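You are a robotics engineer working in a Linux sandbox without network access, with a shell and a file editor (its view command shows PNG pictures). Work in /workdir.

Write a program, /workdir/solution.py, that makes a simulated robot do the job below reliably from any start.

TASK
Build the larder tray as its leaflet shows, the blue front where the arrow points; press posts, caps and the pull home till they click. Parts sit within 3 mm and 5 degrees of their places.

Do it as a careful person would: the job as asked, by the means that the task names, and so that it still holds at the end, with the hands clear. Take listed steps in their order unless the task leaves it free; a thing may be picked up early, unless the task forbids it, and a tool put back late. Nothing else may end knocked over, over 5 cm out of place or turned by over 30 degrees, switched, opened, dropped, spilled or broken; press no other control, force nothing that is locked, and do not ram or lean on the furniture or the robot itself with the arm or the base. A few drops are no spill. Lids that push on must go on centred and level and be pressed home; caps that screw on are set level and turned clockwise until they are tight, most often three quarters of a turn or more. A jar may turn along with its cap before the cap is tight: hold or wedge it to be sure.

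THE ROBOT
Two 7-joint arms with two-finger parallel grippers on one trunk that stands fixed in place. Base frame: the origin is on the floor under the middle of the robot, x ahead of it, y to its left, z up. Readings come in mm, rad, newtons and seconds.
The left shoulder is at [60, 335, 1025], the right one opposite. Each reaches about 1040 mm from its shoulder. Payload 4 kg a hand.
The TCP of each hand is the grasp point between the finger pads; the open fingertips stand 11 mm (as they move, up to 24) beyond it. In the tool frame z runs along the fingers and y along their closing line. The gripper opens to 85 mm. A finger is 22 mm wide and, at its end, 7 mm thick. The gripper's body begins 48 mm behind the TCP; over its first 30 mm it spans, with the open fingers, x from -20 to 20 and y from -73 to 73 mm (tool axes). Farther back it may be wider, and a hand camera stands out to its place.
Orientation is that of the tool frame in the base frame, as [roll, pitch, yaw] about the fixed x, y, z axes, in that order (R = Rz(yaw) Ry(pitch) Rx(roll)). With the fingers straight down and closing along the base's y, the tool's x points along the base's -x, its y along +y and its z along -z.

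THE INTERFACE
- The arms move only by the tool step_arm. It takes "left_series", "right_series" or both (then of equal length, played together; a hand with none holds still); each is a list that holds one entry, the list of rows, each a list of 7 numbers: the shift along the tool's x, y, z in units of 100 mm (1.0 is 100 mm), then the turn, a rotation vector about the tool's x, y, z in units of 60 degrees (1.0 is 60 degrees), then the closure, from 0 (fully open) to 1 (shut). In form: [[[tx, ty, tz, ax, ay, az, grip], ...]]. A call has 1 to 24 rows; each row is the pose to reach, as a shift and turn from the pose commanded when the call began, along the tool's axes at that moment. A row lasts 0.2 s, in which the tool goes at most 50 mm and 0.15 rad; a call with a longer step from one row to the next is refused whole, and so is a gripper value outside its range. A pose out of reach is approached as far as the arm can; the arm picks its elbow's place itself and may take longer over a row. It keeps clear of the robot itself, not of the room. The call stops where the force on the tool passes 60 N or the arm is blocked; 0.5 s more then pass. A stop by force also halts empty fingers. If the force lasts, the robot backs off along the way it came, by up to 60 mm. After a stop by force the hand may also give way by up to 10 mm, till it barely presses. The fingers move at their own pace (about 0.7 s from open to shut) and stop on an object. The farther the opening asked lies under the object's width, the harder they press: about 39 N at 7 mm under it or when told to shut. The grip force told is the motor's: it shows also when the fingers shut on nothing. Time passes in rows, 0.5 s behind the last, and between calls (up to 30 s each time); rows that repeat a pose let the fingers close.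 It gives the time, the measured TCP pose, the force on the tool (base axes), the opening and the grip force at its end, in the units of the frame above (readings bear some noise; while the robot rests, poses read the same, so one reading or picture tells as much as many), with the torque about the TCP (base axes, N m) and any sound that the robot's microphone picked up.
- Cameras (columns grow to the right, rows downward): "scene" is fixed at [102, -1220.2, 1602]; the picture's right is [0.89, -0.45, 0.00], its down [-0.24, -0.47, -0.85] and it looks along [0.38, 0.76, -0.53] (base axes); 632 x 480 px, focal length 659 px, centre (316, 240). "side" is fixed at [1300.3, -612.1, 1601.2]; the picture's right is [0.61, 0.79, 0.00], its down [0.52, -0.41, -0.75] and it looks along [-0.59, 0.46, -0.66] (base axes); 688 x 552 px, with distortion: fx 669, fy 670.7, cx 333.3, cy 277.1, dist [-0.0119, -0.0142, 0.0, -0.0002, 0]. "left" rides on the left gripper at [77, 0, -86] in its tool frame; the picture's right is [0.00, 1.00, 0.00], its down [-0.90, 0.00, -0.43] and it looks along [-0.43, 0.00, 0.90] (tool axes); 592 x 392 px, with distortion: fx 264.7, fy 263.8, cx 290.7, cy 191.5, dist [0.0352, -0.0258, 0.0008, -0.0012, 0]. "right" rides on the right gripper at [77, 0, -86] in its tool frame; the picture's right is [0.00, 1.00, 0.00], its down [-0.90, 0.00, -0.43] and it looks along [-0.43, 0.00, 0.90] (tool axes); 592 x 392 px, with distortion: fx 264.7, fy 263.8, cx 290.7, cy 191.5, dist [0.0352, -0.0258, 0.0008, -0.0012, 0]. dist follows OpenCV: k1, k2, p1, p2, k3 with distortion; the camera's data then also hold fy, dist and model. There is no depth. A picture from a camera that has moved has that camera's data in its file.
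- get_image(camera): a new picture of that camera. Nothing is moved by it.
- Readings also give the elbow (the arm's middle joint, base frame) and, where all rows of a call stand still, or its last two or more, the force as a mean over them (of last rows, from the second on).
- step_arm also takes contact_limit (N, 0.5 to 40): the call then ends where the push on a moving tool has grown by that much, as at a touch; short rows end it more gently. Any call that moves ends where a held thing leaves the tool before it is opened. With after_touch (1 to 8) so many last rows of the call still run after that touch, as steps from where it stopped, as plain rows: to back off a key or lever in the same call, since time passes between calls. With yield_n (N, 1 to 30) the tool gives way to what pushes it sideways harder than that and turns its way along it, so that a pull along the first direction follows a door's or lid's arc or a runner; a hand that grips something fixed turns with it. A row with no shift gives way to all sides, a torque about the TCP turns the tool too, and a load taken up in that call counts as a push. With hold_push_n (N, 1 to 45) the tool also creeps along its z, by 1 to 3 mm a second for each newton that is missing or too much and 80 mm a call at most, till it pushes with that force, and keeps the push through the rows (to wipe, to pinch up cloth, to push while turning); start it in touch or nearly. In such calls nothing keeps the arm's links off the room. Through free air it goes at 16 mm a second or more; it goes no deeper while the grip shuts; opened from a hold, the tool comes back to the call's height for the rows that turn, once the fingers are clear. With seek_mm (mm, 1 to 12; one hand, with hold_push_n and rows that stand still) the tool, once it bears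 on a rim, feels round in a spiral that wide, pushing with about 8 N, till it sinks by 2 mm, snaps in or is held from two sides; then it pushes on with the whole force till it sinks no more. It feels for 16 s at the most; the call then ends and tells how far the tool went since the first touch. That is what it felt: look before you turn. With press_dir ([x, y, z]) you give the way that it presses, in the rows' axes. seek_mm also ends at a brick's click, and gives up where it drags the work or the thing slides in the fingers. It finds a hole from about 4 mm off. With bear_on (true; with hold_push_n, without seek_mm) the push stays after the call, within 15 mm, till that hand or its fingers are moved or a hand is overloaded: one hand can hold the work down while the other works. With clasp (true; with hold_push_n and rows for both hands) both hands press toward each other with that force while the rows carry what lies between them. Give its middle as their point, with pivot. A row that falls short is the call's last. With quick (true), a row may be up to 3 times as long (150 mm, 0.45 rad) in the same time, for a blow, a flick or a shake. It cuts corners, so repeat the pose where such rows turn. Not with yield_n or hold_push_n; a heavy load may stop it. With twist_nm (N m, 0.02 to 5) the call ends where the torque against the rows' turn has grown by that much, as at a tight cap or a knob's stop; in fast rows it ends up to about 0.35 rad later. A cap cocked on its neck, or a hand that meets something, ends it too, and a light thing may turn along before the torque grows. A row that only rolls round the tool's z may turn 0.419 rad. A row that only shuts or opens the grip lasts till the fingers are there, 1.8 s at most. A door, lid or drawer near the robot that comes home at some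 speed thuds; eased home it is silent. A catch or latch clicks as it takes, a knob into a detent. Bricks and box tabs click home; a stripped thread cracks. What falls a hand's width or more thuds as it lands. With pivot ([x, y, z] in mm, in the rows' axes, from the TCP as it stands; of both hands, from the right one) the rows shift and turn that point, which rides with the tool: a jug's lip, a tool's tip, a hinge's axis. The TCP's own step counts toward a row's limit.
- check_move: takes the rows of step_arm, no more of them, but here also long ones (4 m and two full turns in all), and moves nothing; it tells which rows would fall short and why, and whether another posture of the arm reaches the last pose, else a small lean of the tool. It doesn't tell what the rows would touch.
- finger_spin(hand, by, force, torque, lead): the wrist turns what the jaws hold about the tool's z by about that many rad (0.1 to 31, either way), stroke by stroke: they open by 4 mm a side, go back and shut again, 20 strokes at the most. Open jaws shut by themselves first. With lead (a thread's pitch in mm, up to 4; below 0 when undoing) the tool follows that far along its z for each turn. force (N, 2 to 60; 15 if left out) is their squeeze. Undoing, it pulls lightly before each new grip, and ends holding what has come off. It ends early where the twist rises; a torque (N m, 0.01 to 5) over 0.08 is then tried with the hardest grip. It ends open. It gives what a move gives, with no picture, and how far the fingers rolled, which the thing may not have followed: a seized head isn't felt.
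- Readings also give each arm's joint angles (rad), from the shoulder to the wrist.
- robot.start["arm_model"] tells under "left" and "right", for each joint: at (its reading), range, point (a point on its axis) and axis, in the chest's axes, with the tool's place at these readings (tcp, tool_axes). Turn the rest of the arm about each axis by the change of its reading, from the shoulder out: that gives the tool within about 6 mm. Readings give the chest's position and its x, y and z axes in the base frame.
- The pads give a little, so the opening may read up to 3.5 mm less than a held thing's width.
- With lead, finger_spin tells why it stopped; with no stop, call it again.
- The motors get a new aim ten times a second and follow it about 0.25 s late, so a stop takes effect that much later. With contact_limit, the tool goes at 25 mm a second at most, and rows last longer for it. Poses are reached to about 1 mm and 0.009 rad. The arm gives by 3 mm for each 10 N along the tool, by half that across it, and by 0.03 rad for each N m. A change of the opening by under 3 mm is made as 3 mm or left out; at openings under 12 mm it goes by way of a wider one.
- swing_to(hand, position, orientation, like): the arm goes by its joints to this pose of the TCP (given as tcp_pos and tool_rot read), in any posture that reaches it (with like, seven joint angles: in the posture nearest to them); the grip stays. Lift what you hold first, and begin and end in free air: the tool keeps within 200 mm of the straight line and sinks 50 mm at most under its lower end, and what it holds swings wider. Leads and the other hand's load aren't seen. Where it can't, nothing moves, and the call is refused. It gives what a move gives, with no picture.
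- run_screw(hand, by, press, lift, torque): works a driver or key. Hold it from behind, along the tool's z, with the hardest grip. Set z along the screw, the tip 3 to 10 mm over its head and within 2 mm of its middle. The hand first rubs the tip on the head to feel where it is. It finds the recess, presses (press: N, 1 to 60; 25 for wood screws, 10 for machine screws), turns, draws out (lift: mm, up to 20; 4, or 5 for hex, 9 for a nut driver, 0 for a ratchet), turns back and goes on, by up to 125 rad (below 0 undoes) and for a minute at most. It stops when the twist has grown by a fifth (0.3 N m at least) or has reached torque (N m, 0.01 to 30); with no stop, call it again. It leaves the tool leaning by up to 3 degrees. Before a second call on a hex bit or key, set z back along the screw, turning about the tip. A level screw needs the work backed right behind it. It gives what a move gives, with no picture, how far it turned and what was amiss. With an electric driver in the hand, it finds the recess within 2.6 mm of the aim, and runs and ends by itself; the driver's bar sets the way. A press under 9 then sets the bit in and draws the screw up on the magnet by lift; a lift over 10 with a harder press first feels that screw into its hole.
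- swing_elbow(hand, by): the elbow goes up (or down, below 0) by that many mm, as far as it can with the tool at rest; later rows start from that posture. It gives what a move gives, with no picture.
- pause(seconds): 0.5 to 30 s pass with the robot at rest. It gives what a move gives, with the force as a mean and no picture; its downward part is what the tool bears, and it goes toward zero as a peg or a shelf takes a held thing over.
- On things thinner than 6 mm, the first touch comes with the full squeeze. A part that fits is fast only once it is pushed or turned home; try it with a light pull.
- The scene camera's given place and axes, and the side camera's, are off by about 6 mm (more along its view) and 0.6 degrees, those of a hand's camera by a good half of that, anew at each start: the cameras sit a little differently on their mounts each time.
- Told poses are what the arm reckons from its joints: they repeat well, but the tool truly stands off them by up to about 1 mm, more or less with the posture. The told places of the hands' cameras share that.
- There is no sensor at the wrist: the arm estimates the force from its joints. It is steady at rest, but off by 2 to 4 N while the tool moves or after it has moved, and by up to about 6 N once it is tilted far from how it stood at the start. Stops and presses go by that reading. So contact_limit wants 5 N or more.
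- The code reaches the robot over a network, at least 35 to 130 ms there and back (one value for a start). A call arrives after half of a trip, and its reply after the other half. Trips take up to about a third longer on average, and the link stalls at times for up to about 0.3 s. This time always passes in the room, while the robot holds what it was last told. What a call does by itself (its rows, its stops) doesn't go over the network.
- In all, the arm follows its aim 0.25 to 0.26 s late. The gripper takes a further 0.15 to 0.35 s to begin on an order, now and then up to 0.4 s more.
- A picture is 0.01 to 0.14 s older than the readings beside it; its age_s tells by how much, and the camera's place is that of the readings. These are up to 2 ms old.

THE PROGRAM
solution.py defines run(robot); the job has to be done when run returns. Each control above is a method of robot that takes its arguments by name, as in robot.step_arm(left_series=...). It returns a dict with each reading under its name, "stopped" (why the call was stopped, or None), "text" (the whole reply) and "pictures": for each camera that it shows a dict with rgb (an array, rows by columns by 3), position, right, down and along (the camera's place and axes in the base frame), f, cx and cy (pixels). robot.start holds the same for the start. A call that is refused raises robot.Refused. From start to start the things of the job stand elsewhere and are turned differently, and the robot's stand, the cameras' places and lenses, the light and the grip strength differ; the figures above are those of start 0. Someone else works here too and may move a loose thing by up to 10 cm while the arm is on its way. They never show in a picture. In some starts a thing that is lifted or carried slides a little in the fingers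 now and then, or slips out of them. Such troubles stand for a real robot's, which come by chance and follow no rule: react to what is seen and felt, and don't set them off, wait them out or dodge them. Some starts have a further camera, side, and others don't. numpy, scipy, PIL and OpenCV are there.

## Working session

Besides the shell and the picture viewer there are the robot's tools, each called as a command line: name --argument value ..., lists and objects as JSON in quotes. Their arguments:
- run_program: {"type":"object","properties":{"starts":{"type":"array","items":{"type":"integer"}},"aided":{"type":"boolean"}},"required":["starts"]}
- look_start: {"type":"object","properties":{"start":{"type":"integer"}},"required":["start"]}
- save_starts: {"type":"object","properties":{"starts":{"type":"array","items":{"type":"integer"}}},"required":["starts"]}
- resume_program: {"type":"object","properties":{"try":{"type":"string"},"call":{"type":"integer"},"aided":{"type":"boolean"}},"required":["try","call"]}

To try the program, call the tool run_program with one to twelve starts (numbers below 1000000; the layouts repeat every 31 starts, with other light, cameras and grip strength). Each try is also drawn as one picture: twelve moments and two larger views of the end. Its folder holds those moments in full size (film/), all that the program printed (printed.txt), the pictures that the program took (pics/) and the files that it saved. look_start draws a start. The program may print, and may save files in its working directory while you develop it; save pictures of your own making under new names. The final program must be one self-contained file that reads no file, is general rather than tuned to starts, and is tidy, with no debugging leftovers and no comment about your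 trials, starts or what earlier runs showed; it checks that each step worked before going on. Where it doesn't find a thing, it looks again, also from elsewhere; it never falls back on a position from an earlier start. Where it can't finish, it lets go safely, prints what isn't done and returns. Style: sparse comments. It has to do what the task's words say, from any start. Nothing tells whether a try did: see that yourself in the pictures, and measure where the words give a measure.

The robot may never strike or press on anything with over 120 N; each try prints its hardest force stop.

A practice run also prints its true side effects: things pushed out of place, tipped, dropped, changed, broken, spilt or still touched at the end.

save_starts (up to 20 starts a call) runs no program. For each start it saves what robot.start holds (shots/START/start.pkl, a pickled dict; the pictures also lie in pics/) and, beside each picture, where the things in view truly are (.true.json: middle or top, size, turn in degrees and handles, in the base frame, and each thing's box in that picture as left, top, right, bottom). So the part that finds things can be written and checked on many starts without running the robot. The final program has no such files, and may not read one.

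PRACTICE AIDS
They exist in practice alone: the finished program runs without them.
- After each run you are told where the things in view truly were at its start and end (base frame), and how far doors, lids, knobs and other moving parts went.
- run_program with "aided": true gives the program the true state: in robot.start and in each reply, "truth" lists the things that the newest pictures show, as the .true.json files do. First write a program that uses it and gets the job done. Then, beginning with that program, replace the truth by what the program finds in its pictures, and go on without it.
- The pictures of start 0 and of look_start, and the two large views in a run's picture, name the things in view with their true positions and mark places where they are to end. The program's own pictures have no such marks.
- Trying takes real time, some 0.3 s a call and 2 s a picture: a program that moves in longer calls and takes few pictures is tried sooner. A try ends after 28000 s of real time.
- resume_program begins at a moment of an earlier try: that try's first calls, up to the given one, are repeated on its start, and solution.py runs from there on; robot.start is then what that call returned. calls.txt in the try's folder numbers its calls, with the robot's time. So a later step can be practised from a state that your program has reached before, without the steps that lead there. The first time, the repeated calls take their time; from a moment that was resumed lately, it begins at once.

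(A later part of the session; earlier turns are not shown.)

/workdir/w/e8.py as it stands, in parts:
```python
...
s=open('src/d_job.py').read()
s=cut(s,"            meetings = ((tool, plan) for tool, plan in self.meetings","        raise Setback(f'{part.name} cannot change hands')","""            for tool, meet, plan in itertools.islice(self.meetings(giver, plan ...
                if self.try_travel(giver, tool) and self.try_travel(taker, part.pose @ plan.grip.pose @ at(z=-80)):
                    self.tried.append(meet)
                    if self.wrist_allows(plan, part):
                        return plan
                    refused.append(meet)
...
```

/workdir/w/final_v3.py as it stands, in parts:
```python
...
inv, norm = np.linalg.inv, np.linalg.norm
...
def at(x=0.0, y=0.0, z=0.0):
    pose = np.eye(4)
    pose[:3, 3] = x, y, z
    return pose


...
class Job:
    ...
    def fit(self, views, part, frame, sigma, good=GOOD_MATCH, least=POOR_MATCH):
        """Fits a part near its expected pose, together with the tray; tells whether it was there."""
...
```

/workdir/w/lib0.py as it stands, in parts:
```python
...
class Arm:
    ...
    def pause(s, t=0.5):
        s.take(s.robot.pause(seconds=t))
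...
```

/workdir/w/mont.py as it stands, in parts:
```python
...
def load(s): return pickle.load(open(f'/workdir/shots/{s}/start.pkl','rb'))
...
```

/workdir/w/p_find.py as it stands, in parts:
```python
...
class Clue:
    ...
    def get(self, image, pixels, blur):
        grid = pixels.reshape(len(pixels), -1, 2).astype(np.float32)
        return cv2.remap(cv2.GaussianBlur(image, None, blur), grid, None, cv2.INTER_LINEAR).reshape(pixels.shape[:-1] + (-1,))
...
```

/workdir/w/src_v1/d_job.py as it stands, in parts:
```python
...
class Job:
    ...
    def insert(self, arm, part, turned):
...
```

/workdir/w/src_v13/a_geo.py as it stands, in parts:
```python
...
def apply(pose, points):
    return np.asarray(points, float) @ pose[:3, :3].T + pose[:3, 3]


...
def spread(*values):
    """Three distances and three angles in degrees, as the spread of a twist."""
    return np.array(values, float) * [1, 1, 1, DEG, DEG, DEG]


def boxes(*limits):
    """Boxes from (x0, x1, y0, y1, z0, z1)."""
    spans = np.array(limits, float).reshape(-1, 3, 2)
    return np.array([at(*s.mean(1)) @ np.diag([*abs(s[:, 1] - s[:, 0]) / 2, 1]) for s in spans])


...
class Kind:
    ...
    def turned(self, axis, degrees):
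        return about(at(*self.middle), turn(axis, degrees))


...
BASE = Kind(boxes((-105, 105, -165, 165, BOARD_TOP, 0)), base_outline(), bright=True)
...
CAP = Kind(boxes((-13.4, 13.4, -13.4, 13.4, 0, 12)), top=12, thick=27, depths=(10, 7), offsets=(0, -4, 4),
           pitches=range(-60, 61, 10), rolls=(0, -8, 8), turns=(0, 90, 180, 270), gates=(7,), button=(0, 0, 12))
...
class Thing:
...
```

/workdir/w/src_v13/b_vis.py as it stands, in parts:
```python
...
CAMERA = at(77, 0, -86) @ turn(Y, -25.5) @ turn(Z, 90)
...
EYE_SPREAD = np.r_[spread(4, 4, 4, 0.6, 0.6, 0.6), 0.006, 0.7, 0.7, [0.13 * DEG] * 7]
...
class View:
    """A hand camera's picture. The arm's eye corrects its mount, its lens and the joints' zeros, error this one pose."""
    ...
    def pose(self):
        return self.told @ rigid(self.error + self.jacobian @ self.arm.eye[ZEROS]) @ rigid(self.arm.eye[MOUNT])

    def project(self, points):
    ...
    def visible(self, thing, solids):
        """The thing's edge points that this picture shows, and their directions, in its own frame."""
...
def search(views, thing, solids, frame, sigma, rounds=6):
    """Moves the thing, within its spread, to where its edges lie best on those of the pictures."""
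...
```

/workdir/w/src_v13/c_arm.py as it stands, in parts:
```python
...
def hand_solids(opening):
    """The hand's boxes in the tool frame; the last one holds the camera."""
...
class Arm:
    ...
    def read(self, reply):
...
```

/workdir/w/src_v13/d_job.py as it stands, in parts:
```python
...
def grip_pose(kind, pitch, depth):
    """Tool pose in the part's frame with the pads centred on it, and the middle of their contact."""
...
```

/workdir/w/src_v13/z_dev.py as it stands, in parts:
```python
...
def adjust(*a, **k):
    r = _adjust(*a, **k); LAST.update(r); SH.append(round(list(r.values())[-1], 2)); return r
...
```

```bash
cd /workdir; cat runs/050_start2017/pics/673_left.json; echo; python3 - <<'E'
import json,glob,numpy as np,sys
sys.path.insert(0,'/workdir/w')
import importlib.util
sp=importlib.util.spec_from_file_location('S','/workdir/w/final_v3.py'); S=importlib.util.module_from_spec(sp); sys.modules['S']=S; sp.loader.exec_module(S)
np.set_printoptions(precision=2,suppress=True)
for n in [660,673,676,681,687,692,754,768,771,778,783]:
    j=json.load(open(f'runs/050_start2017/pics/{n:03d}_left.json'))
    T=S.at(*j['position']); T[:3,:3]=np.array([j['right'],j['down'],j['along']]).T
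    tool=T@S.inv(S.CAMERA)
    print(n,tool[:3,3],'z',tool[:3,2],'pitch',np.degrees(np.arctan2(tool[0,2],-tool[2,2])).round(1),'y',tool[:3,1])
E
sed -n '690,735p' runs/050_start2017/calls.txt | tr '\n' ';'
```

```text
{"position": [843.1, 119.5, 1017.9], "right": [-0.0031, -1.0, 0.0024], "down": [-0.9954, 0.0033, 0.0951], "along": [-0.0951, -0.0021, -0.9954], "f": 264.7, "cx": 290.7, "cy": 191.5, "fy": 263.8, "dist": [0.0352, -0.0258, 0.0008, -0.0012, 0], "model": "radial", "age_s": 0.042}
660 [ 503.08 -389.23  826.69] z [ 0.8  -0.14 -0.58] pitch 54.3 y [-0.18 -0.98  0.  ]
673 [800.24 119.37 910.73] z [ 0.34 -0.   -0.94] pitch 20.0 y [-0. -1.  0.]
676 [798.63 121.51 912.13] z [ 0.41 -0.01 -0.91] pitch 24.3 y [-0.   -1.    0.01]
681 [797.48 120.94 911.6 ] z [ 0.44 -0.01 -0.9 ] pitch 26.1 y [-0.   -1.    0.01]
687 [795.82 121.54 895.19] z [ 0.5  -0.01 -0.87] pitch 30.1 y [-0. -1.  0.]
692 [796.24 119.98 962.44] z [ 0.5   0.01 -0.86] pitch 30.2 y [ 0.01 -1.   -0.01]
754 [ 551.48 -215.27  837.53] z [ 0.34 -0.01 -0.94] pitch 20.2 y [-0.03 -1.   -0.  ]
768 [796.73 124.6  912.02] z [ 0.34  0.   -0.94] pitch 20.0 y [ 0.01 -1.    0.  ]
771 [799.41 121.03 912.07] z [ 0.36 -0.01 -0.93] pitch 21.4 y [ 0.   -1.    0.01]
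778 [800.89 120.67 895.52] z [ 0.35 -0.01 -0.94] pitch 20.4 y [ 0.   -1.    0.01]
783 [801.29 120.92 941.01] z [ 0.33 -0.   -0.95] pitch 19.0 y [-0.01 -1.    0.  ]
690 986.8 s check_move;691 989.0 s step_arm;692 989.1 s get_image;693 989.3 s check_move;694 991.5 s step_arm;695 991.6 s get_image;696 991.8 s check_move;697 994.0 s step_arm;698 994.1 s get_image;699 997.5 s step_arm;700 997.7 s check_move;701 1002.1 s step_arm;702 1002.2 s get_image;703 1002.5 s check_move;704 1003.6 s step_arm;705 1005.6 s step_arm;706 1006.8 s step_arm;707 1008.0 s step_arm;708 1009.9 s step_arm;709 1010.0 s check_move;710 1013.0 s step_arm;711 1013.1 s check_move;712 1015.3 s step_arm;713 1016.2 s check_move;714 1021.1 s step_arm;715 1021.2 s get_image;716 1021.3 s get_image;717 1023.2 s step_arm;718 1023.3 s get_image;719 1023.4 s get_image;720 1024.5 s pause;721 1024.6 s get_image;722 1026.5 s step_arm;723 1027.9 s step_arm;724 1029.7 s step_arm;725 1029.8 s get_image;726 1029.9 s get_image;727 1031.7 s step_arm;728 1032.9 s step_arm;729 1034.5 s step_arm;730 1034.5 s get_image;731 1034.7 s get_image;732 1036.8 s step_arm;733 1037.0 s check_move;734 1037.9 s step_arm;735 1039.3 s step_arm;
```

```bash
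cd /workdir; ls w/*.py | tr '\n' ' '; cat > w/off.py <<'E'
"""offline access to the pictures of an unaided run"""
import json,glob,numpy as np,sys,cv2,importlib.util,types,os
src=os.environ.get('SRC')
S=types.ModuleType('S'); sys.modules['S']=S
exec(''.join(open(f).read() for f in sorted(glob.glob('/workdir/w/src/[a-y]_*.py'))) if not src else open(src).read(),S.__dict__)
from S import *
np.set_printoptions(precision=2,suppress=True,linewidth=200)
class FA:
    def __init__(s,name): s.name=name; s.eye=np.zeros_like(EYE_SPREAD)
    def jacobian(s,f): return np.zeros((6,7))
ARMS={n:FA(n) for n in('left','right')}
def pic(run,n):
    f=glob.glob(f'/workdir/runs/{run}/pics/{n:03d}_*.png')[0]; j=json.load(open(f[:-4]+'.json'))
    j['rgb']=cv2.imread(f)[...,::-1].copy(); j['position']=np.array(j['position']); return f.split('_')[-1][:-4],j
def view(run,n,opening=85,extra=None):
    name,j=pic(run,n); v=View(ARMS[name],j,None); v.tool=v.told@inv(CAMERA)
    v.hands=(v.tool@hand_solids(opening))[:-1]
    if extra is not None: v.hands=np.concatenate([v.hands,extra])
    return v
def nums(run): return sorted(int(os.path.basename(f).split('_')[0]) for f in glob.glob(f'/workdir/runs/{run}/pics/*.png'))
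def calib(run,yc):
    ns=[n for n in nums(run) if 0<n][:17]
    vs=[view(run,n) for n in ns]; base=Thing('base',BASE,pose=at(715,yc,768))
    none=boxes((0,1,0,1,0,1))
    sh=adjust(vs,[([base],base.pose,spread(3,3,3,0,0,1))],lambda t:none,(12,9,7,5,3,2,1.5),calibrate=True)
    print('calib',sh[base],base.pose[:3,3]); return base
def draw(v,things,solids,scale=3,col=(255,0,0)):
    im=cv2.resize(v.image.astype(np.uint8),None,fx=scale,fy=scale,interpolation=cv2.INTER_CUBIC)
    for th in things:
        P,_=v.visible(th,solids)
        if len(P):
            for u in v.project(apply(th.pose,P)): cv2.circle(im,(int(round(u[0]*scale+(scale-1)/2)),int(round(u[1]*scale+(scale-1)/2))),1,col,-1)
    return im[...,::-1]
E
cat > w/t_hold.py <<'E'
from off import *
run='050_start2017'; base=calib(run,-30)
none=boxes((0,1,0,1,0,1)); rows=[]
for a,b in [(673,674),(681,682),(687,688),(768,769)]:
    va=view(run,a,27); vb=view(run,b,85,va.tool@hand_solids(27)); res=[]
    for p in range(0,61,10):
        g,_=grip_pose(CAP,20,10); cap=Thing('cap',CAP,pose=va.tool@inv(g)@CAP.turned(Y,p-20))
        fr=cap.pose@at(0,0,6); sg=spread(3,1,3,1,5,1)
        search([va,vb],cap,none,fr,sg,15); q=adjust([va,vb],[([cap],fr,sg)],lambda t:none,(2.5,2,1.5))[cap]
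        h=inv(va.tool)@cap.pose; res.append((q,cap.pose))
        print(a,p,round(q,2),'centre in tool',apply(h,[0,0,6]),'up',cap.pose[:3,2],'in base',apply(inv(base.pose)@cap.pose,[0,0,0]))
    cap.pose=max(res,key=lambda r:r[0])[1]
    rows.append(np.hstack([draw(va,[cap],none,4)[800:1180,960:1400],draw(vb,[cap],none,4)[460:840,960:1400]]))
cv2.imwrite('/workdir/w/z.png',np.vstack([np.hstack(rows[:2]),np.hstack(rows[2:])]))
E
cd w; OMP_NUM_THREADS=1 python3 t_hold.py
```

```text
w/cal1.py w/cal2.py w/capfit.py w/drop.py w/e1.py w/e10.py w/e11.py w/e12.py w/e13.py w/e2.py w/e20.py w/e21.py w/e22.py w/e3.py w/e4.py w/e5.py w/e6.py w/e7.py w/e8.py w/e9.py w/ends.py w/ex1.py w/ex2.py w/ex3.py w/ex4.py w/ex5.py w/ex6.py w/ex7.py w/ex8.py w/exp1.py w/exp2.py w/final_v1.py w/final_v1_copy.py w/final_v2.py w/final_v3.py w/geo.py w/kin.py w/ld.py w/lib0.py w/meas.py w/mont.py w/p_find.py w/p_grip.py w/rp.py w/sheet.py w/sheet2.py w/show.py w/sub.py w/t1.py w/t10.py w/t11.py w/t12.py w/t13.py w/t14.py w/t15.py w/t2.py w/t20.py w/t21.py w/t22.py w/t23.py w/t3.py w/t30.py w/t31.py w/t32.py w/t33.py w/t34.py w/t35.py w/t36.py w/t37.py w/t38.py w/t39.py w/t4.py w/t40.py w/t41.py w/t42.py w/t43.py w/t44.py w/t45.py w/t46.py w/t47.py w/t48.py w/t49.py w/t5.py w/t50.py w/t51.py w/t52.py w/t53.py w/t54.py w/t55.py w/t6.py w/t60.py w/t61.py w/t62.py w/t63.py w/t64.py w/t65.py w/t66.py w/t67.py w/t68.py w/t69.py w/t7.py w/t70.py w/t71.py w/t72.py w/t73.py w/t74.py w/t8.py w/t80.py w/t81.py w/t82.py w/t83.py w/t84.py w/t9.py w/vis0.py calib 0.9780844912804253 [715.51 -29.94 767.37]
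673 0 0.6 centre in tool [-3.4   0.65 23.44] up [-0.38  0.    0.92] in base [ 91.82 148.6  114.62]
673 10 0.59 centre in tool [-3.42  0.83 23.45] up [-0.38  0.    0.92] in base [ 91.79 148.43 114.6 ]
673 20 0.63 centre in tool [-1.07  0.06 21.74] up [ 0.13 -0.    0.99] in base [ 90.34 149.23 116.6 ]
673 30 0.65 centre in tool [-1.08  0.07 21.76] up [ 0.13 -0.    0.99] in base [ 90.32 149.21 116.59]
673 40 0.7 centre in tool [-1.02  0.08 21.66] up [ 0.14 -0.    0.99] in base [ 90.29 149.22 116.71]
673 50 0.57 centre in tool [-3.4   0.23 22.67] up [ 0.38 -0.    0.92] in base [ 86.94 149.06 115.35]
673 60 0.74 centre in tool [-5.36  0.15 26.72] up [0.64 0.   0.77] in base [ 84.97 149.11 111.79]
681 0 0.54 centre in tool [-3.77  0.55 23.8 ] up [-0.42  0.    0.91] in base [ 91.53 150.13 115.76]
681 10 0.62 centre in tool [-2.03  0.35 22.56] up [-0.01 -0.    1.  ] in base [ 90.09 150.36 117.08]
681 20 0.62 centre in tool [-2.01  0.2  22.62] up [0. 0. 1.] in base [ 90.05 150.48 117.03]
681 30 0.61 centre in tool [-2.01  0.14 22.6 ] up [0. 0. 1.] in base [ 90.03 150.53 117.05]
681 40 0.72 centre in tool [-1.48  0.22 21.66] up [0.1  0.   0.99] in base [ 89.51 150.48 118.16]
681 50 0.49 centre in tool [-3.27  0.43 22.13] up [0.29 0.   0.96] in base [ 87.   150.26 117.17]
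681 60 0.56 centre in tool [-4.2   0.37 24.47] up [0.45 0.   0.9 ] in base [ 86.24 150.3  115.03]
687 0 0.51 centre in tool [-8.74  1.02 26.8 ] up [-0.69 -0.    0.72] in base [ 90.26 150.37  95.93]
687 10 0.46 centre in tool [-6.65 -0.2  28.12] up [-0.33  0.01  0.94] in base [ 90.58 151.51  94.5 ]
687 20 0.5 centre in tool [-1.03  0.15 21.38] up [0.   0.01 1.  ] in base [ 90.05 151.21 102.81]
687 30 0.49 centre in tool [-1.02  0.31 21.36] up [0. 0. 1.] in base [ 90.05 151.06 102.83]
687 40 0.36 centre in tool [-1.52  0.35 21.17] up [0.11 0.   0.99] in base [ 88.86 151.02 102.79]
687 50 0.65 centre in tool [-0.98  0.17 19.65] up [0.22 0.   0.98] in base [ 87.94 151.22 104.47]
687 60 0.48 centre in tool [-4.42 -0.2  25.17] up [0.52 0.   0.85] in base [ 85.92 151.57  98.71]
768 0 0.7 centre in tool [-2.19  0.42 22.05] up [-0.09 -0.    1.  ] in base [ 87.21 154.2  117.21]
768 10 0.51 centre in tool [-1.52  0.34 21.17] up [-0.05 -0.    1.  ] in base [ 87.31 154.29 118.25]
768 20 0.54 centre in tool [-1.69  0.35 21.44] up [ 0.02 -0.    1.  ] in base [ 86.78 154.29 117.93]
768 30 0.58 centre in tool [-1.27  0.32 21.12] up [0.06 0.   1.  ] in base [ 86.84 154.28 118.39]
768 40 0.58 centre in tool [-3.32  0.34 22.05] up [0.31 0.   0.95] in base [ 83.76 154.24 117.09]
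768 50 0.53 centre in tool [-4.46  0.41 22.67] up [0.41 0.01 0.91] in base [ 82.28 154.14 116.35]
768 60 0.55 centre in tool [-5.85  0.47 26.29] up [0.63 0.01 0.78] in base [ 80.91 154.07 113.28]
```

View /workdir/w/z.png

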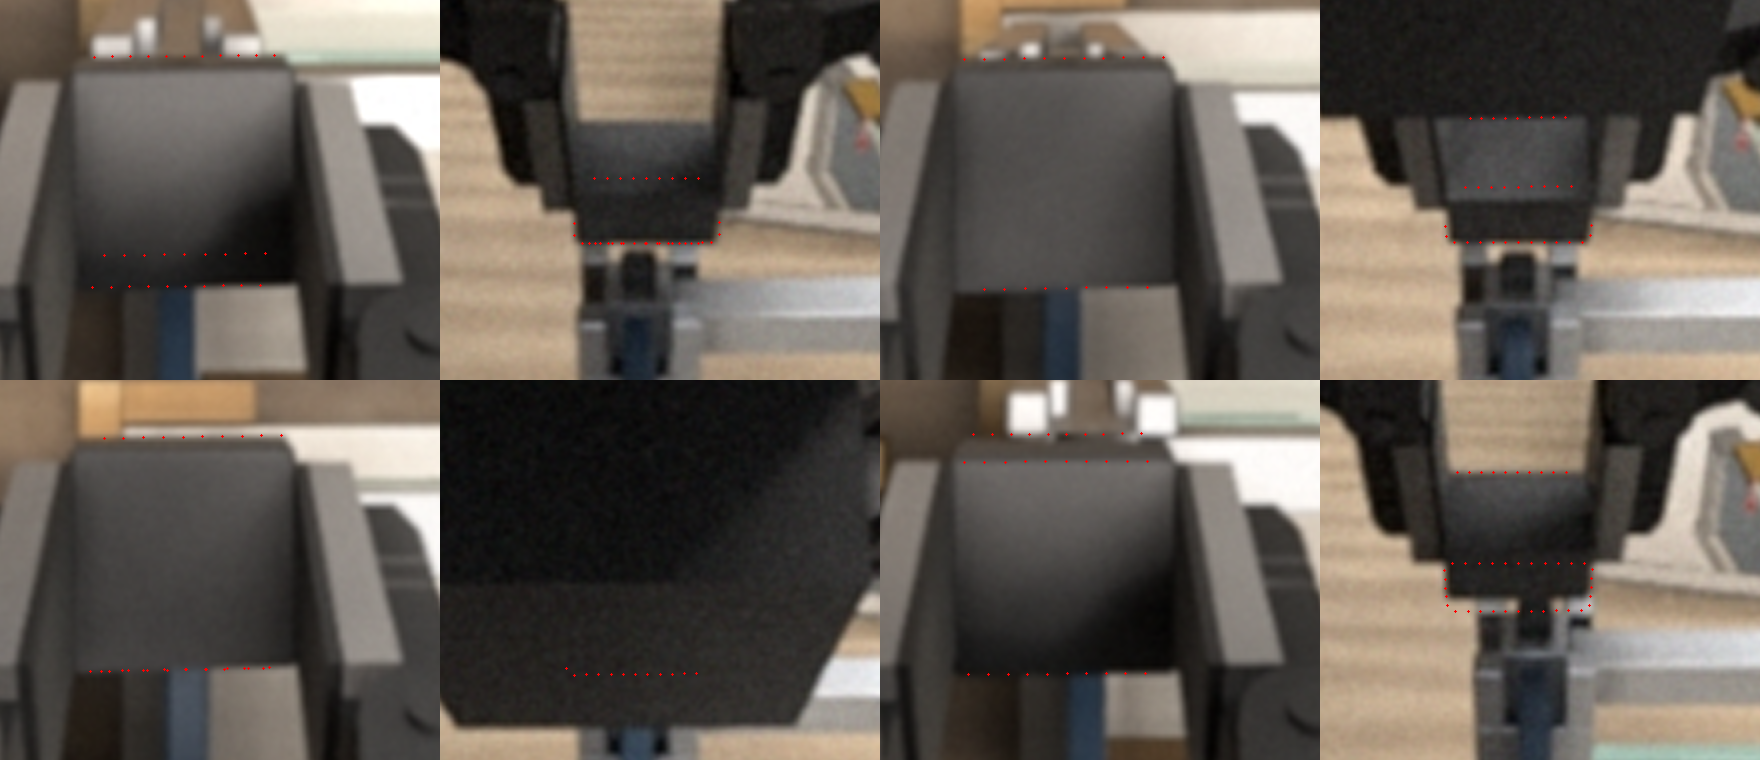

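```bash
cd /workdir; sed -n '712,746p' runs/050_start2017/calls.txt | tr '\n' ';'; cat > solution.py <<'E'
def run(robot):
    s = robot.start
    print({k: s[k] for k in s if k.startswith('left_')})
    for cam in ('left', 'right'):
        r = robot.get_image(camera=cam)
        for t in r.get('truth', []):
            if 'cap' in str(t.get('name', t)) or 'post' in str(t.get('name', '')):
                print(cam, {k: v for k, v in t.items() if k not in ('box',)})
E
```

```text
712 1015.3 s step_arm;713 1016.2 s check_move;714 1021.1 s step_arm;715 1021.2 s get_image;716 1021.3 s get_image;717 1023.2 s step_arm;718 1023.3 s get_image;719 1023.4 s get_image;720 1024.5 s pause;721 1024.6 s get_image;722 1026.5 s step_arm;723 1027.9 s step_arm;724 1029.7 s step_arm;725 1029.8 s get_image;726 1029.9 s get_image;727 1031.7 s step_arm;728 1032.9 s step_arm;729 1034.5 s step_arm;730 1034.5 s get_image;731 1034.7 s get_image;732 1036.8 s step_arm;733 1037.0 s check_move;734 1037.9 s step_arm;735 1039.3 s step_arm;736 1040.9 s step_arm;737 1042.3 s step_arm;738 1043.7 s step_arm;739 1045.1 s step_arm;740 1047.2 s step_arm;741 1047.3 s check_move;742 1051.0 s step_arm;743 1051.1 s check_move;744 1054.7 s step_arm;745 1054.8 s get_image;746 1055.0 s check_move;
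```

resume_program --try "050_start2017" --call 731 --aided true

```text
start 2017: the program ran to its end; ended at 1035 s after 2 calls; force stops 0; side effects: none; picture: runs/051_start2017/film.png
truly, at the start (base frame, mm): side pane middle [695.0, 390.0, 785.0], turned 0.0 degrees; gallery rail middle [695.0, 235.0, 770.0], turned 0.0 degrees; side pane middle [695.0, 340.0, 785.0], turned 0.0 degrees; gallery rail middle [695.0, 187.0, 770.0], turned 0.0 degrees; front panel middle [763.0, -448.0, 803.0], turned -90.0 degrees; back panel middle [763.0, -396.0, 803.0], turned -90.0 degrees; long divider middle [695.0, 288.0, 781.0], turned 0.0 degrees; cross divider middle [763.0, -344.0, 781.0], turned -90.0 degrees; cross divider middle [763.0, -292.0, 781.0], turned -90.0 degrees; corner post middle [625.0, -271.0, 811.0], turned -90.0 degrees; post cap middle [567.0, -437.0, 758.0], turned -94.0 degrees; corner post middle [625.0, -327.0, 811.0], turned -90.0 degrees; post cap middle [556.0, -216.0, 758.0], turned -92.0 degrees; corner post middle [625.0, -383.0, 811.0], turned -90.0 degrees; post cap middle [518.0, -393.0, 753.0], turned 169.0 degrees; corner post middle [625.0, -439.0, 811.0], turned -90.0 degrees
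truly, at the end (base frame, mm): side pane middle [625.0, -31.0, 797.0], turned -90.0 degrees; gallery rail middle [805.0, -30.0, 854.0], turned 90.0 degrees; side pane middle [805.0, -29.0, 797.0], turned -90.0 degrees; gallery rail middle [625.0, -30.0, 854.0], turned -90.0 degrees; front panel middle [715.0, 120.0, 815.0], turned -90.0 degrees; back panel middle [715.0, -180.0, 815.0], turned -90.0 degrees; long divider middle [715.0, -30.0, 788.0], turned -90.0 degrees; cross divider middle [714.0, 20.0, 788.0], turned -90.0 degrees; cross divider middle [715.0, -80.0, 788.0], turned -90.0 degrees; corner post middle [805.0, 120.0, 814.0], turned 0.0 degrees; post cap middle [567.0, -437.0, 758.0], turned -94.0 degrees; corner post middle [805.0, -180.0, 814.0], turned 180.0 degrees; post cap middle [805.0, 120.0, 871.0], turned -91.0 degrees; corner post middle [625.0, 120.0, 814.0], turned -90.0 degrees; post cap middle [926.0, 249.0, 746.0], turned -179.0 degrees; corner post middle [625.0, -180.0, 814.0], turned -90.0 degrees
{'left_tcp_pos': [801.2, 120.8, 941.7], 'left_tool_rot': [3.14, -0.33, -0.007], 'left_ft_force': [-0.6, -1.5, -1.1], 'left_ft_torque': [0.38, -0.28, -0.01], 'left_opening': 35.9, 'left_finger_force': 0.1, 'left_joint angles': [0.295, 1.026, -0.066, 0.574, 0.166, 1.229, -0.346], 'left_elbow': [406.0, 230.0, 1243.1]}
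left {'name': 'corner post', 'centre': [805.0, 120.0, 814.0], 'size': [26.0, 26.0, 113.0], 'yaw': 0.0, 'tilt': 0, 'foot_top_z': [757.0, 870.0]}
left {'name': 'post cap', 'centre': [567.0, -437.0, 758.0], 'size': [27.0, 27.0, 12.0], 'yaw': -94.0, 'tilt': 0, 'foot_top_z': [752.0, 764.0]}
left {'name': 'corner post', 'centre': [805.0, -180.0, 814.0], 'size': [26.0, 26.0, 113.0], 'yaw': 180.0, 'tilt': 0, 'foot_top_z': [757.0, 870.0]}
left {'name': 'post cap', 'centre': [805.0, 120.0, 871.0], 'size': [27.0, 27.0, 12.0], 'yaw': -91.0, 'tilt': 0, 'foot_top_z': [865.0, 877.0]}
left {'name': 'corner post', 'centre': [625.0, 120.0, 814.0], 'size': [26.0, 26.0, 113.0], 'yaw': -90.0, 'tilt': 0, 'foot_top_z': [757.0, 870.0]}
left {'name': 'post cap', 'centre': [926.0, 249.0, 746.0], 'size': [27.0, 27.0, 12.0], 'yaw': -179.0, 'tilt': 0, 'foot_top_z': [740.0, 752.0]}
left {'name': 'corner post', 'centre': [625.0, -180.0, 814.0], 'size': [26.0, 26.0, 113.0], 'yaw': -90.0, 'tilt': 0, 'foot_top_z': [757.0, 870.0]}
right {'name': 'corner post', 'centre': [805.0, 120.0, 814.0], 'size': [26.0, 26.0, 113.0], 'yaw': 0.0, 'tilt': 0, 'foot_top_z': [757.0, 870.0]}
right {'name': 'post cap', 'centre': [567.0, -437.0, 758.0], 'size': [27.0, 27.0, 12.0], 'yaw': -94.0, 'tilt': 0, 'foot_top_z': [752.0, 764.0]}
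right {'name': 'corner post', 'centre': [805.0, -180.0, 814.0], 'size': [26.0, 26.0, 113.0], 'yaw': 180.0, 'tilt': 0, 'foot_top_z': [757.0, 870.0]}
right {'name': 'post cap', 'centre': [805.0, 120.0, 871.0], 'size': [27.0, 27.0, 12.0], 'yaw': -91.0, 'tilt': 0, 'foot_top_z': [865.0, 877.0]}
right {'name': 'corner post', 'centre': [625.0, 120.0, 814.0], 'size': [26.0, 26.0, 113.0], 'yaw': -90.0, 'tilt': 0, 'foot_top_z': [757.0, 870.0]}
right {'name': 'post cap', 'centre': [926.0, 249.0, 746.0], 'size': [27.0, 27.0, 12.0], 'yaw': -179.0, 'tilt': 0, 'foot_top_z': [740.0, 752.0]}
right {'name': 'corner post', 'centre': [625.0, -180.0, 814.0], 'size': [26.0, 26.0, 113.0], 'yaw': -90.0, 'tilt': 0, 'foot_top_z': [757.0, 870.0]}
```

```bash
cd /workdir; cp solution.py w/probe.py; cat > w/map.py <<'E'
import sys,glob,os
run=sys.argv[1]; ns=sorted(int(os.path.basename(f).split('_')[0]) for f in glob.glob(f'/workdir/runs/{run}/pics/*.png')); ns=[n for n in ns if n]
calls=[l.split()[0] for l in open(f'/workdir/runs/{run}/calls.txt') if 'get_image' in l]
print(len(ns),len(calls),' '.join(f'{n}:{c}' for n,c in zip(ns,calls) if int(sys.argv[2])<=n<=int(sys.argv[3])))
E
python3 w/map.py 050_start2017 655 720; sed -n '618,660p' runs/050_start2017/calls.txt | tr '\n' ';'
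```

```text
544 544 660:610 673:623 674:624 676:626 677:627 679:629 681:631 682:632 687:636 688:637 692:641 693:642 699:648 702:651 705:654 710:659 713:662 716:665
618 890.7 s step_arm;619 890.8 s check_move;620 893.1 s step_arm;621 893.8 s check_move;622 898.8 s step_arm;623 898.9 s get_image;624 899.0 s get_image;625 900.9 s step_arm;626 901.0 s get_image;627 901.1 s get_image;628 902.2 s pause;629 902.3 s get_image;630 904.1 s step_arm;631 904.2 s get_image;632 904.3 s get_image;633 906.2 s step_arm;634 907.5 s step_arm;635 909.4 s step_arm;636 909.4 s get_image;637 909.5 s get_image;638 912.1 s step_arm;639 913.3 s step_arm;640 914.9 s step_arm;641 915.0 s get_image;642 915.1 s get_image;643 916.4 s check_move;644 921.3 s step_arm;645 921.4 s check_move;646 923.0 s step_arm;647 924.4 s step_arm;648 924.5 s get_image;649 924.6 s check_move;650 927.1 s step_arm;651 927.2 s get_image;652 927.4 s check_move;653 929.1 s step_arm;654 929.2 s get_image;655 937.0 s check_move;656 938.0 s step_arm;657 938.1 s check_move;658 940.1 s step_arm;659 940.2 s get_image;660 940.3 s check_move;
```

```bash
cd /workdir; cat > solution.py <<'E'
def show(robot, tag, r):
    print(tag, r['left_tcp_pos'], r['left_tool_rot'], r['left_ft_force'], r['left_opening'])
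    r = robot.get_image(camera='left')
    for t in r.get('truth', []):
        if 'cap' in t['name'] and t['centre'][0] > 700:
            print('   ', t)
def run(robot):
    show(robot, 'start', robot.start)
    import numpy as np
    from scipy.spatial.transform import Rotation as R
    M = R.from_euler('xyz', robot.start['left_tool_rot']).as_matrix()
    for k in range(3):
        d = M.T @ np.array([0, 0, -1.0]) / 100
        show(robot, 'down', robot.step_arm(left_series=[[[*d, 0, 0, 0, 1]] * 3]))
E
```

```text
(no output)
```

resume_program --try "050_start2017" --call 637 --aided true

```text
start 2017: the program ran to its end; ended at 914 s after 7 calls; force stops 0; side effects: wp cap2 is still touched; picture: runs/052_start2017/film.png
truly, at the start (base frame, mm): side pane middle [695.0, 390.0, 785.0], turned 0.0 degrees; gallery rail middle [695.0, 235.0, 770.0], turned 0.0 degrees; side pane middle [695.0, 340.0, 785.0], turned 0.0 degrees; gallery rail middle [695.0, 187.0, 770.0], turned 0.0 degrees; front panel middle [763.0, -448.0, 803.0], turned -90.0 degrees; back panel middle [763.0, -396.0, 803.0], turned -90.0 degrees; long divider middle [695.0, 288.0, 781.0], turned 0.0 degrees; cross divider middle [763.0, -344.0, 781.0], turned -90.0 degrees; cross divider middle [763.0, -292.0, 781.0], turned -90.0 degrees; corner post middle [625.0, -271.0, 811.0], turned -90.0 degrees; post cap middle [567.0, -437.0, 758.0], turned -94.0 degrees; corner post middle [625.0, -327.0, 811.0], turned -90.0 degrees; post cap middle [556.0, -216.0, 758.0], turned -92.0 degrees; corner post middle [625.0, -383.0, 811.0], turned -90.0 degrees; post cap middle [518.0, -393.0, 753.0], turned 169.0 degrees; corner post middle [625.0, -439.0, 811.0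], turned -90.0 degrees
truly, at the end (base frame, mm): side pane middle [625.0, -31.0, 797.0], turned -90.0 degrees; gallery rail middle [805.0, -30.0, 854.0], turned 90.0 degrees; side pane middle [805.0, -29.0, 797.0], turned -90.0 degrees; gallery rail middle [625.0, -30.0, 854.0], turned -90.0 degrees; front panel middle [715.0, 120.0, 815.0], turned -90.0 degrees; back panel middle [715.0, -180.0, 815.0], turned -90.0 degrees; long divider middle [715.0, -30.0, 788.0], turned -90.0 degrees; cross divider middle [714.0, 20.0, 788.0], turned -90.0 degrees; cross divider middle [715.0, -80.0, 788.0], turned -90.0 degrees; corner post middle [805.0, 120.0, 814.0], turned 0.0 degrees; post cap middle [567.0, -437.0, 758.0], turned -94.0 degrees; corner post middle [805.0, -180.0, 814.0], turned 180.0 degrees; post cap middle [556.0, -216.0, 758.0], turned -92.0 degrees; post cap middle [805.0, 120.0, 872.0], turned 180.0 degrees; corner post middle [625.0, -180.0, 814.0], turned -90.0 degrees; post cap middle [550.0, -147.0, 758.0], turned 84.0 degrees
start [795.8, 121.3, 896.0] [3.138, -0.524, -0.002] [-0.6, -1.2, 4.9] 26.9
    {'name': 'post cap', 'centre': [805.0, 120.0, 876.0], 'size': [27.0, 27.0, 12.0], 'yaw': -180.0, 'tilt': 8, 'foot_top_z': [868.0, 884.0]}
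down [795.7, 121.3, 895.9] [3.138, -0.525, -0.002] [-1.0, -1.1, 5.9] 26.9
    {'name': 'post cap', 'centre': [805.0, 120.0, 876.0], 'size': [27.0, 27.0, 12.0], 'yaw': -180.0, 'tilt': 8, 'foot_top_z': [868.0, 883.0]}
down [795.7, 121.2, 895.9] [3.136, -0.525, 0.0] [-1.7, -1.0, 6.9] 26.9
    {'name': 'post cap', 'centre': [805.0, 120.0, 876.0], 'size': [27.0, 27.0, 12.0], 'yaw': -180.0, 'tilt': 8, 'foot_top_z': [868.0, 883.0]}
down [795.9, 120.7, 892.3] [3.138, -0.523, -0.002] [-0.2, -1.3, 4.8] 26.9
    {'name': 'post cap', 'centre': [805.0, 120.0, 872.0], 'size': [27.0, 27.0, 12.0], 'yaw': 180.0, 'tilt': 7, 'foot_top_z': [865.0, 880.0]}
```

```bash
cd /workdir; cat > solution.py <<'E'
def show(robot, tag, r):
    print(tag, r['left_tcp_pos'], r['left_tool_rot'], r['left_ft_force'], r['left_opening'], [l for l in r['text'].split('\n') if 'heard' in l])
    r = robot.get_image(camera='left')
    for t in r.get('truth', []):
        if 'cap' in t['name'] and t['centre'][0] > 700:
            print('   ', t)
def run(robot):
    show(robot, 'start', robot.start)
    robot.get_image(camera='right')
    show(robot, 'open', robot.step_arm(left_series=[[[0, 0, 0, 0, 0, 0, 1 - 36.4 / 85]]]))
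    show(robot, 'wait', robot.pause(seconds=1))
    robot.get_image(camera='right')
E
```

```text
(no output)
```

resume_program --try "050_start2017" --call 638 --aided true

```text
start 2017: the program ran to its end; ended at 915 s after 7 calls; force stops 0; side effects: none; picture: runs/053_start2017/film.png
truly, at the start (base frame, mm): side pane middle [695.0, 390.0, 785.0], turned 0.0 degrees; gallery rail middle [695.0, 235.0, 770.0], turned 0.0 degrees; side pane middle [695.0, 340.0, 785.0], turned 0.0 degrees; gallery rail middle [695.0, 187.0, 770.0], turned 0.0 degrees; front panel middle [763.0, -448.0, 803.0], turned -90.0 degrees; back panel middle [763.0, -396.0, 803.0], turned -90.0 degrees; long divider middle [695.0, 288.0, 781.0], turned 0.0 degrees; cross divider middle [763.0, -344.0, 781.0], turned -90.0 degrees; cross divider middle [763.0, -292.0, 781.0], turned -90.0 degrees; corner post middle [625.0, -271.0, 811.0], turned -90.0 degrees; post cap middle [567.0, -437.0, 758.0], turned -94.0 degrees; corner post middle [625.0, -327.0, 811.0], turned -90.0 degrees; post cap middle [556.0, -216.0, 758.0], turned -92.0 degrees; corner post middle [625.0, -383.0, 811.0], turned -90.0 degrees; post cap middle [518.0, -393.0, 753.0], turned 169.0 degrees; corner post middle [625.0, -439.0, 811.0], turned -90.0 degrees
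truly, at the end (base frame, mm): side pane middle [625.0, -31.0, 797.0], turned -90.0 degrees; gallery rail middle [805.0, -30.0, 854.0], turned 90.0 degrees; side pane middle [805.0, -29.0, 797.0], turned -90.0 degrees; gallery rail middle [625.0, -30.0, 854.0], turned -90.0 degrees; front panel middle [715.0, 120.0, 815.0], turned -90.0 degrees; back panel middle [715.0, -180.0, 815.0], turned -90.0 degrees; long divider middle [715.0, -30.0, 788.0], turned -90.0 degrees; cross divider middle [714.0, 20.0, 788.0], turned -90.0 degrees; cross divider middle [715.0, -80.0, 788.0], turned -90.0 degrees; corner post middle [805.0, 120.0, 814.0], turned 0.0 degrees; post cap middle [567.0, -437.0, 758.0], turned -94.0 degrees; corner post middle [805.0, -180.0, 814.0], turned 180.0 degrees; post cap middle [556.0, -216.0, 758.0], turned -92.0 degrees; post cap middle [874.0, 60.0, 752.0], turned 1.0 degrees; corner post middle [625.0, -180.0, 814.0], turned -90.0 degrees; post cap middle [550.0, -147.0, 758.0], turned 84.0 degrees
start [795.8, 119.8, 913.4] [-3.128, -0.527, -0.002] [-0.7, 0.0, 0.2] 26.9 []
    {'name': 'post cap', 'centre': [805.0, 119.0, 893.0], 'size': [27.0, 27.0, 12.0], 'yaw': -180.0, 'tilt': 8, 'foot_top_z': [885.0, 901.0]}
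open [795.9, 119.8, 913.6] [-3.128, -0.527, -0.002] [-0.6, 0.0, 0.4] 35.9 ['heard: thud']
    {'name': 'post cap', 'centre': [874.0, 60.0, 752.0], 'size': [27.0, 27.0, 12.0], 'yaw': 1.0, 'tilt': 152, 'foot_top_z': [740.0, 763.0]}
wait [795.9, 119.8, 913.5] [-3.128, -0.527, -0.002] [-0.7, 0.1, 0.3] 35.9 []
    {'name': 'post cap', 'centre': [874.0, 60.0, 752.0], 'size': [27.0, 27.0, 12.0], 'yaw': 1.0, 'tilt': 152, 'foot_top_z': [740.0, 763.0]}
```

```bash
cd /workdir; cp w/final_v3.py solution.py; ls runs | tr '\n' ' ' | fold -w 250; echo; for r in runs/*/; do n=$(grep -c "fit.* cap [1-4] .*seat" $r/log.txt 2>/dev/null); [ -n "$n" ] && [ "$n" != 0 ] && echo -n "$r $n $(ls $r | grep -c '^p.*pkl'); "; done; echo; python3 w/map.py 050_start2016 700 1100
```

```text
004_start4 005_start5 006_start0 007_start0 008_start0 009_start0 010_start0 011_start0 012_start0 013_start0 014_start0 015_start20 015_start21 015_start5 015_start9 016_start9 017_start9 018_start20 018_start30 018_start5 018_start9 019_start5 020_
start20 020_start30 020_start4 020_start5 020_start9 021_start5 022_start5 023_start102 024_start123 025_start102 026_start102 027_start1003 027_start1007 027_start1013 028_start0 029_start1007 030_start1007 031_start2 032_start1 033_start1 034_start
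0 035_start2001 035_start2002 035_start2003 036_start2003 036_start2004 037_start2006 037_start2007 037_start2008 037_start2009 038_start2009 039_start2010 039_start2011 039_start2038 039_start2040 040_start2012 040_start2013 040_start2018 040_start2
021 041_start2012 041_start2013 041_start2018 042_start2018 043_start2018 044_start2018 045_start2022 045_start2023 045_start2025 046_start2027 046_start2028 046_start2029 046_start2031 047_start2029 048_start2029 049_start2029 050_start2014 050_star
t2015 050_start2016 050_start2017 051_start2017 052_start2017 053_start2017 
runs/022_start5/ 16 126; runs/023_start102/ 4 144; runs/024_start123/ 17 190; runs/026_start102/ 14 77; runs/027_start1003/ 17 187; runs/027_start1013/ 14 192; runs/033_start1/ 18 186; runs/035_start2001/ 16 178; runs/035_start2002/ 16 225; runs/036_start2003/ 13 183; runs/036_start2004/ 15 210; runs/037_start2006/ 17 202; runs/037_start2008/ 16 190; runs/038_start2009/ 15 100; runs/039_start2010/ 18 212; runs/039_start2011/ 15 223; runs/039_start2038/ 14 177; runs/039_start2040/ 16 204; runs/042_start2018/ 14 193; runs/044_start2018/ 26 72; 
250 250 709:659 710:660 712:662 713:663 717:667 718:668 722:672 723:673 738:688 751:700 752:701 754:703 758:707 759:708 763:712 764:713 777:726 788:737 789:738 794:742 795:743 799:747 800:748 802:750 803:751 807:755 808:756 810:758 811:759 813:761 814:762 817:765 818:766 820:768 821:769 825:773 826:774 828:776 829:777 833:781 834:782 837:784 838:785 842:789 843:790 845:792 846:793 850:797 851:798 853:800 854:801 867:814 870:817 873:820 877:823 880:826 883:829 889:835 893:839 906:852 909:855 912:858 916:861 919:864 922:867 929:874 940:885 941:886 944:888 945:889 949:893 950:894 954:898 955:899 971:915 982:926 983:927 985:929 986:930 990:934 991:935 995:939 997:940 1013:956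 1028:971 1029:972 1031:974 1032:975 1036:979 1037:980 1041:984 1042:985
```

```bash
cd /workdir; python3 - <<'E'
import cv2,glob,numpy as np
ims=[]
for n in [777,788,789,794,795,799,800,802,803,807,808,810,811,820,821,825,826,837,838,850,851,853,854,867]:
    f=glob.glob(f'runs/050_start2016/pics/{n:03d}_*.png')[0]
    im=cv2.imread(f)[100:340,176:416]; im=cv2.resize(im,(300,300),interpolation=cv2.INTER_CUBIC); cv2.putText(im,f.split('/')[-1],(5,16),0,.5,(0,255,255),2); ims.append(im)
cv2.imwrite('w/z.png',np.vstack([np.hstack(ims[i:i+6]) for i in (0,6,12,18)]))
E
cd w; python3 - <<'E'
from off import *
for n in [777,788,794,799,802,807,810,813,817,820,825,828,833,837,842,845,850,853]:
    v=view('050_start2016',n); t=v.tool
    print(n,v.arm.name,t[:3,3],'z',t[:3,2],'slant',np.degrees(np.arccos(-t[2,2])).round(1))
E
grep -h "fit.* cap [1-4] .*seat" ../runs/039_start2010/log.txt ../runs/039_start2011/log.txt | cut -c1-200
```

```text
777 right [ 533.84 -418.06  839.75] z [ 0.2  -0.27 -0.94] slant 19.6
788 left [571.25 164.05 910.12] z [ 0.48 -0.82 -0.31] slant 72.0
794 left [571.22 163.9  910.29] z [ 0.48 -0.82 -0.31] slant 72.0
799 left [571.31 163.91 910.18] z [ 0.48 -0.82 -0.31] slant 72.0
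802 left [571.32 164.1  910.19] z [ 0.48 -0.82 -0.31] slant 72.0
807 left [571.13 164.   910.29] z [ 0.48 -0.82 -0.31] slant 72.0
810 left [571.23 164.   910.29] z [ 0.48 -0.82 -0.31] slant 72.0
813 left [571.31 163.99 910.19] z [ 0.48 -0.82 -0.31] slant 72.0
817 left [571.13 164.   910.29] z [ 0.48 -0.82 -0.31] slant 72.0
820 left [571.13 164.   910.29] z [ 0.48 -0.82 -0.31] slant 72.0
825 left [571.24 163.91 910.29] z [ 0.48 -0.82 -0.31] slant 72.0
828 left [571.23 163.91 910.29] z [ 0.48 -0.82 -0.31] slant 72.0
833 left [571.05 163.91 910.39] z [ 0.48 -0.82 -0.31] slant 72.0
837 left [571.14 163.91 910.39] z [ 0.48 -0.82 -0.31] slant 72.0
842 left [571.14 163.92 910.38] z [ 0.48 -0.82 -0.31] slant 72.0
845 left [571.24 163.91 910.28] z [ 0.48 -0.82 -0.31] slant 72.0
850 left [571.14 163.91 910.29] z [ 0.48 -0.82 -0.31] slant 72.0
853 left [571.15 163.91 910.39] z [ 0.48 -0.82 -0.31] slant 72.0
  fit[628] t=896 cap 1 q=0.86/0.84 moved[-0.41  0.01 -1.64  0.87  0.09 -0.02] seat[-0.61 -1.12 19.3   0.98 -0.1   0.28] 
  fit[631] t=898 cap 1 q=0.77/0.92 moved[ 0.04  0.45  0.85  1.06 -0.07  0.11] seat[-0.29  0.05 21.25  0.9  -0.07 -0.08] 
  fit[636] t=902 cap 1 q=0.82/0.89 moved[-0.16 -0.29 -0.76 -1.17  0.07  0.01] seat[ 0.18 -0.16  1.82 -1.13  0.01 -0.07] 
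  fit[641] t=907 cap 1 q=0.90/0.93 moved[ 0.49  0.09  2.04  0.82  0.1  -0.13] seat[ 0.16 -0.05  2.04  0.82  0.1  -0.1 ] 
  fit[669] t=948 cap 2 q=0.76/0.89 moved[-0.42  0.09 -1.36  0.19  1.11 -0.08] seat[-0.79  0.72 19.48  0.11  1.22 -0.3 ] 
  fit[672] t=949 cap 2 q=0.81/0.94 moved[-0.31 -0.28 -0.08  0.03 -0.13  0.06] seat[-0.63 -0.22 20.31  0.13 -0.01  0.4 ] 
  fit[677] t=954 cap 2 q=0.74/0.96 moved[-0.05  0.06 -0.43  0.23  0.52 -0.  ] seat[-0.19 -0.13  1.47  0.37  0.51 -0.08] 
  fit[682] t=958 cap 2 q=0.88/0.93 moved[-0.1  -0.2   1.07  0.11  0.29 -0.06] seat[ 0.04 -0.16  1.07  0.11  0.29 -0.1 ] 
  fit[709] t=999 cap 3 q=0.79/0.87 moved[ 0.28  0.3  -0.23 -4.18 -0.16  0.11] seat[-0.06 -0.45 21.3  -4.   -0.24 -0.11] 
  fit[712] t=1000 cap 3 q=0.84/0.88 moved[-0.05 -0.51  0.55 -1.2   0.02  0.02] seat[-0.3  -1.34 20.78 -0.96  0.16  0.08] 
  fit[715] t=1002 cap 3 q=0.87/0.88 moved[ 0.15 -0.13 -0.01 -0.9   0.02 -0.  ] seat[ 0.23 -0.87 20.92 -0.88  0.06  0.09] 
  fit[720] t=1007 cap 3 q=0.68/0.88 moved[-0.23  0.41 -0.98  1.76  0.05  0.01] seat[0.11 0.14 2.81 1.8  0.11 0.13] 
  fit[725] t=1012 cap 3 q=0.83/0.87 moved[ 0.15  0.08  1.23 -0.14 -0.92  0.04] seat[ 0.11  0.16  1.23 -0.14 -0.92  0.03] 
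  fit[805] t=1180 cap 4 q=0.81/0.86 moved[ 1.24  0.21  0.47  0.12 -3.86  0.13] seat[-0.46  0.33 21.22  0.02 -3.97 -0.2 ] 
  fit[808] t=1184 cap 4 q=0.85/0.85 moved[-0.14 -0.53 -0.28  0.11 -1.09  0.08] seat[ 0.23 -0.46 21.16  0.14 -1.05  0.17] 
  fit[811] t=1185 cap 4 q=0.80/0.84 moved[ 0.48 -0.12 -0.09  0.09 -0.43  0.09] seat[-0.05  0.51 20.8   0.23 -0.39  0.16] 
  fit[816] t=1190 cap 4 q=0.69/0.78 moved[-0.66  0.26 -0.35  0.15  1.02 -0.13] seat[ 0.73  0.12  2.44 -0.12  0.98 -0.36] 
  fit[821] t=1197 cap 4 q=0.91/0.88 moved[ 0.31 -0.37  1.67  0.44  0.29  0.23] seat[-0.29 -0.17  1.67  0.44  0.29  0.18] 
  fit[668] t=968 cap 1 q=0.78/0.92 moved[-0.09  0.31 -2.38 -0.13  2.74 -0.03] seat[-0.75  0.47 18.35 -0.15  2.74 -0.4 ] 
  fit[671] t=970 cap 1 q=0.81/0.92 moved[ 0.1  -0.42 -0.02 -0.11  0.39 -0.16] seat[ 0.08 -0.25 21.19 -0.21  0.44 -0.03] 
  fit[676] t=974 cap 1 q=0.62/0.90 moved[ 0.2   0.2   0.12  0.12 -0.55  0.07] seat[-0.11  0.04  2.21  0.18 -0.68  0.07] 
  fit[681] t=980 cap 1 q=0.82/0.93 moved[-0.04 -0.02  1.47 -0.21 -0.77 -0.07] seat[-0.09  0.29  1.47 -0.21 -0.77 -0.04] 
  fit[712] t=1028 cap 2 q=0.78/0.88 moved[ 0.17  1.61 -1.53  0.08  0.11 -0.06] seat[ 1.49  0.66 19.6   0.09  0.03  0.64] 
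  fit[717] t=1033 cap 2 q=0.78/0.87 moved[ 0.55 -0.18 -0.02 -0.3   0.07 -0.23] seat[ 0.63 -0.41  4.   -0.61  0.1  -0.35] 
  fit[722] t=1038 cap 2 q=0.88/0.92 moved[ 0.1   0.11  0.1  -0.09 -0.1   0.1 ] seat[-0.08  0.36  0.1  -0.09 -0.1   0.01] 
  fit[750] t=1082 cap 3 q=0.82/0.84 moved[-1.58 -0.19 -1.35 -0.11  0.5   0.01] seat[-0.84  0.15 19.28 -0.03  0.5   0.45] 
  fit[755] t=1090 cap 3 q=0.88/0.82 moved[-0.15 -0.51 -0.52 -0.02  0.79  0.04] seat[-0.18 -0.14  1.18  0.23  0.66  0.04] 
  fit[760] t=1095 cap 3 q=0.83/0.81 moved[-0.31 -0.07  0.69 -0.23 -0.05  0.2 ] seat[-0.38  0.14  0.69 -0.23 -0.05  0.19] 
  fit[789] t=1147 cap 4 q=0.74/0.85 moved[-0.95  0.37 -0.81  3.2   2.41 -0.15] seat[ 0.58 -0.44 20.16  3.28  2.33 -0.03] 
  fit[792] t=1149 cap 4 q=0.73/0.91 moved[-0.34 -0.06  0.37 -1.14  0.28 -0.08] seat[ 0.03 -0.04 20.66 -1.21  0.45 -0.19] 
  fit[795] t=1150 cap 4 q=0.73/0.86 moved[-0.22 -0.17 -0.37  0.01  0.29 -0.03] seat[ 0.01 -0.79 20.27  0.01  0.41 -0.27] 
  fit[800] t=1155 cap 4 q=0.74/0.82 moved[-0.89 -0.13 -0.4   1.61  5.16 -0.48] seat[-0.59  0.26  3.09  1.95  4.67 -0.69] 
  fit[805] t=1161 cap 4 q=0.74/0.79 moved[-0.04 -0.34  1.17 -0.55  0.34  0.66] seat[ 0.01 -0.42  1.17 -0.55  0.34  0.65] 
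```

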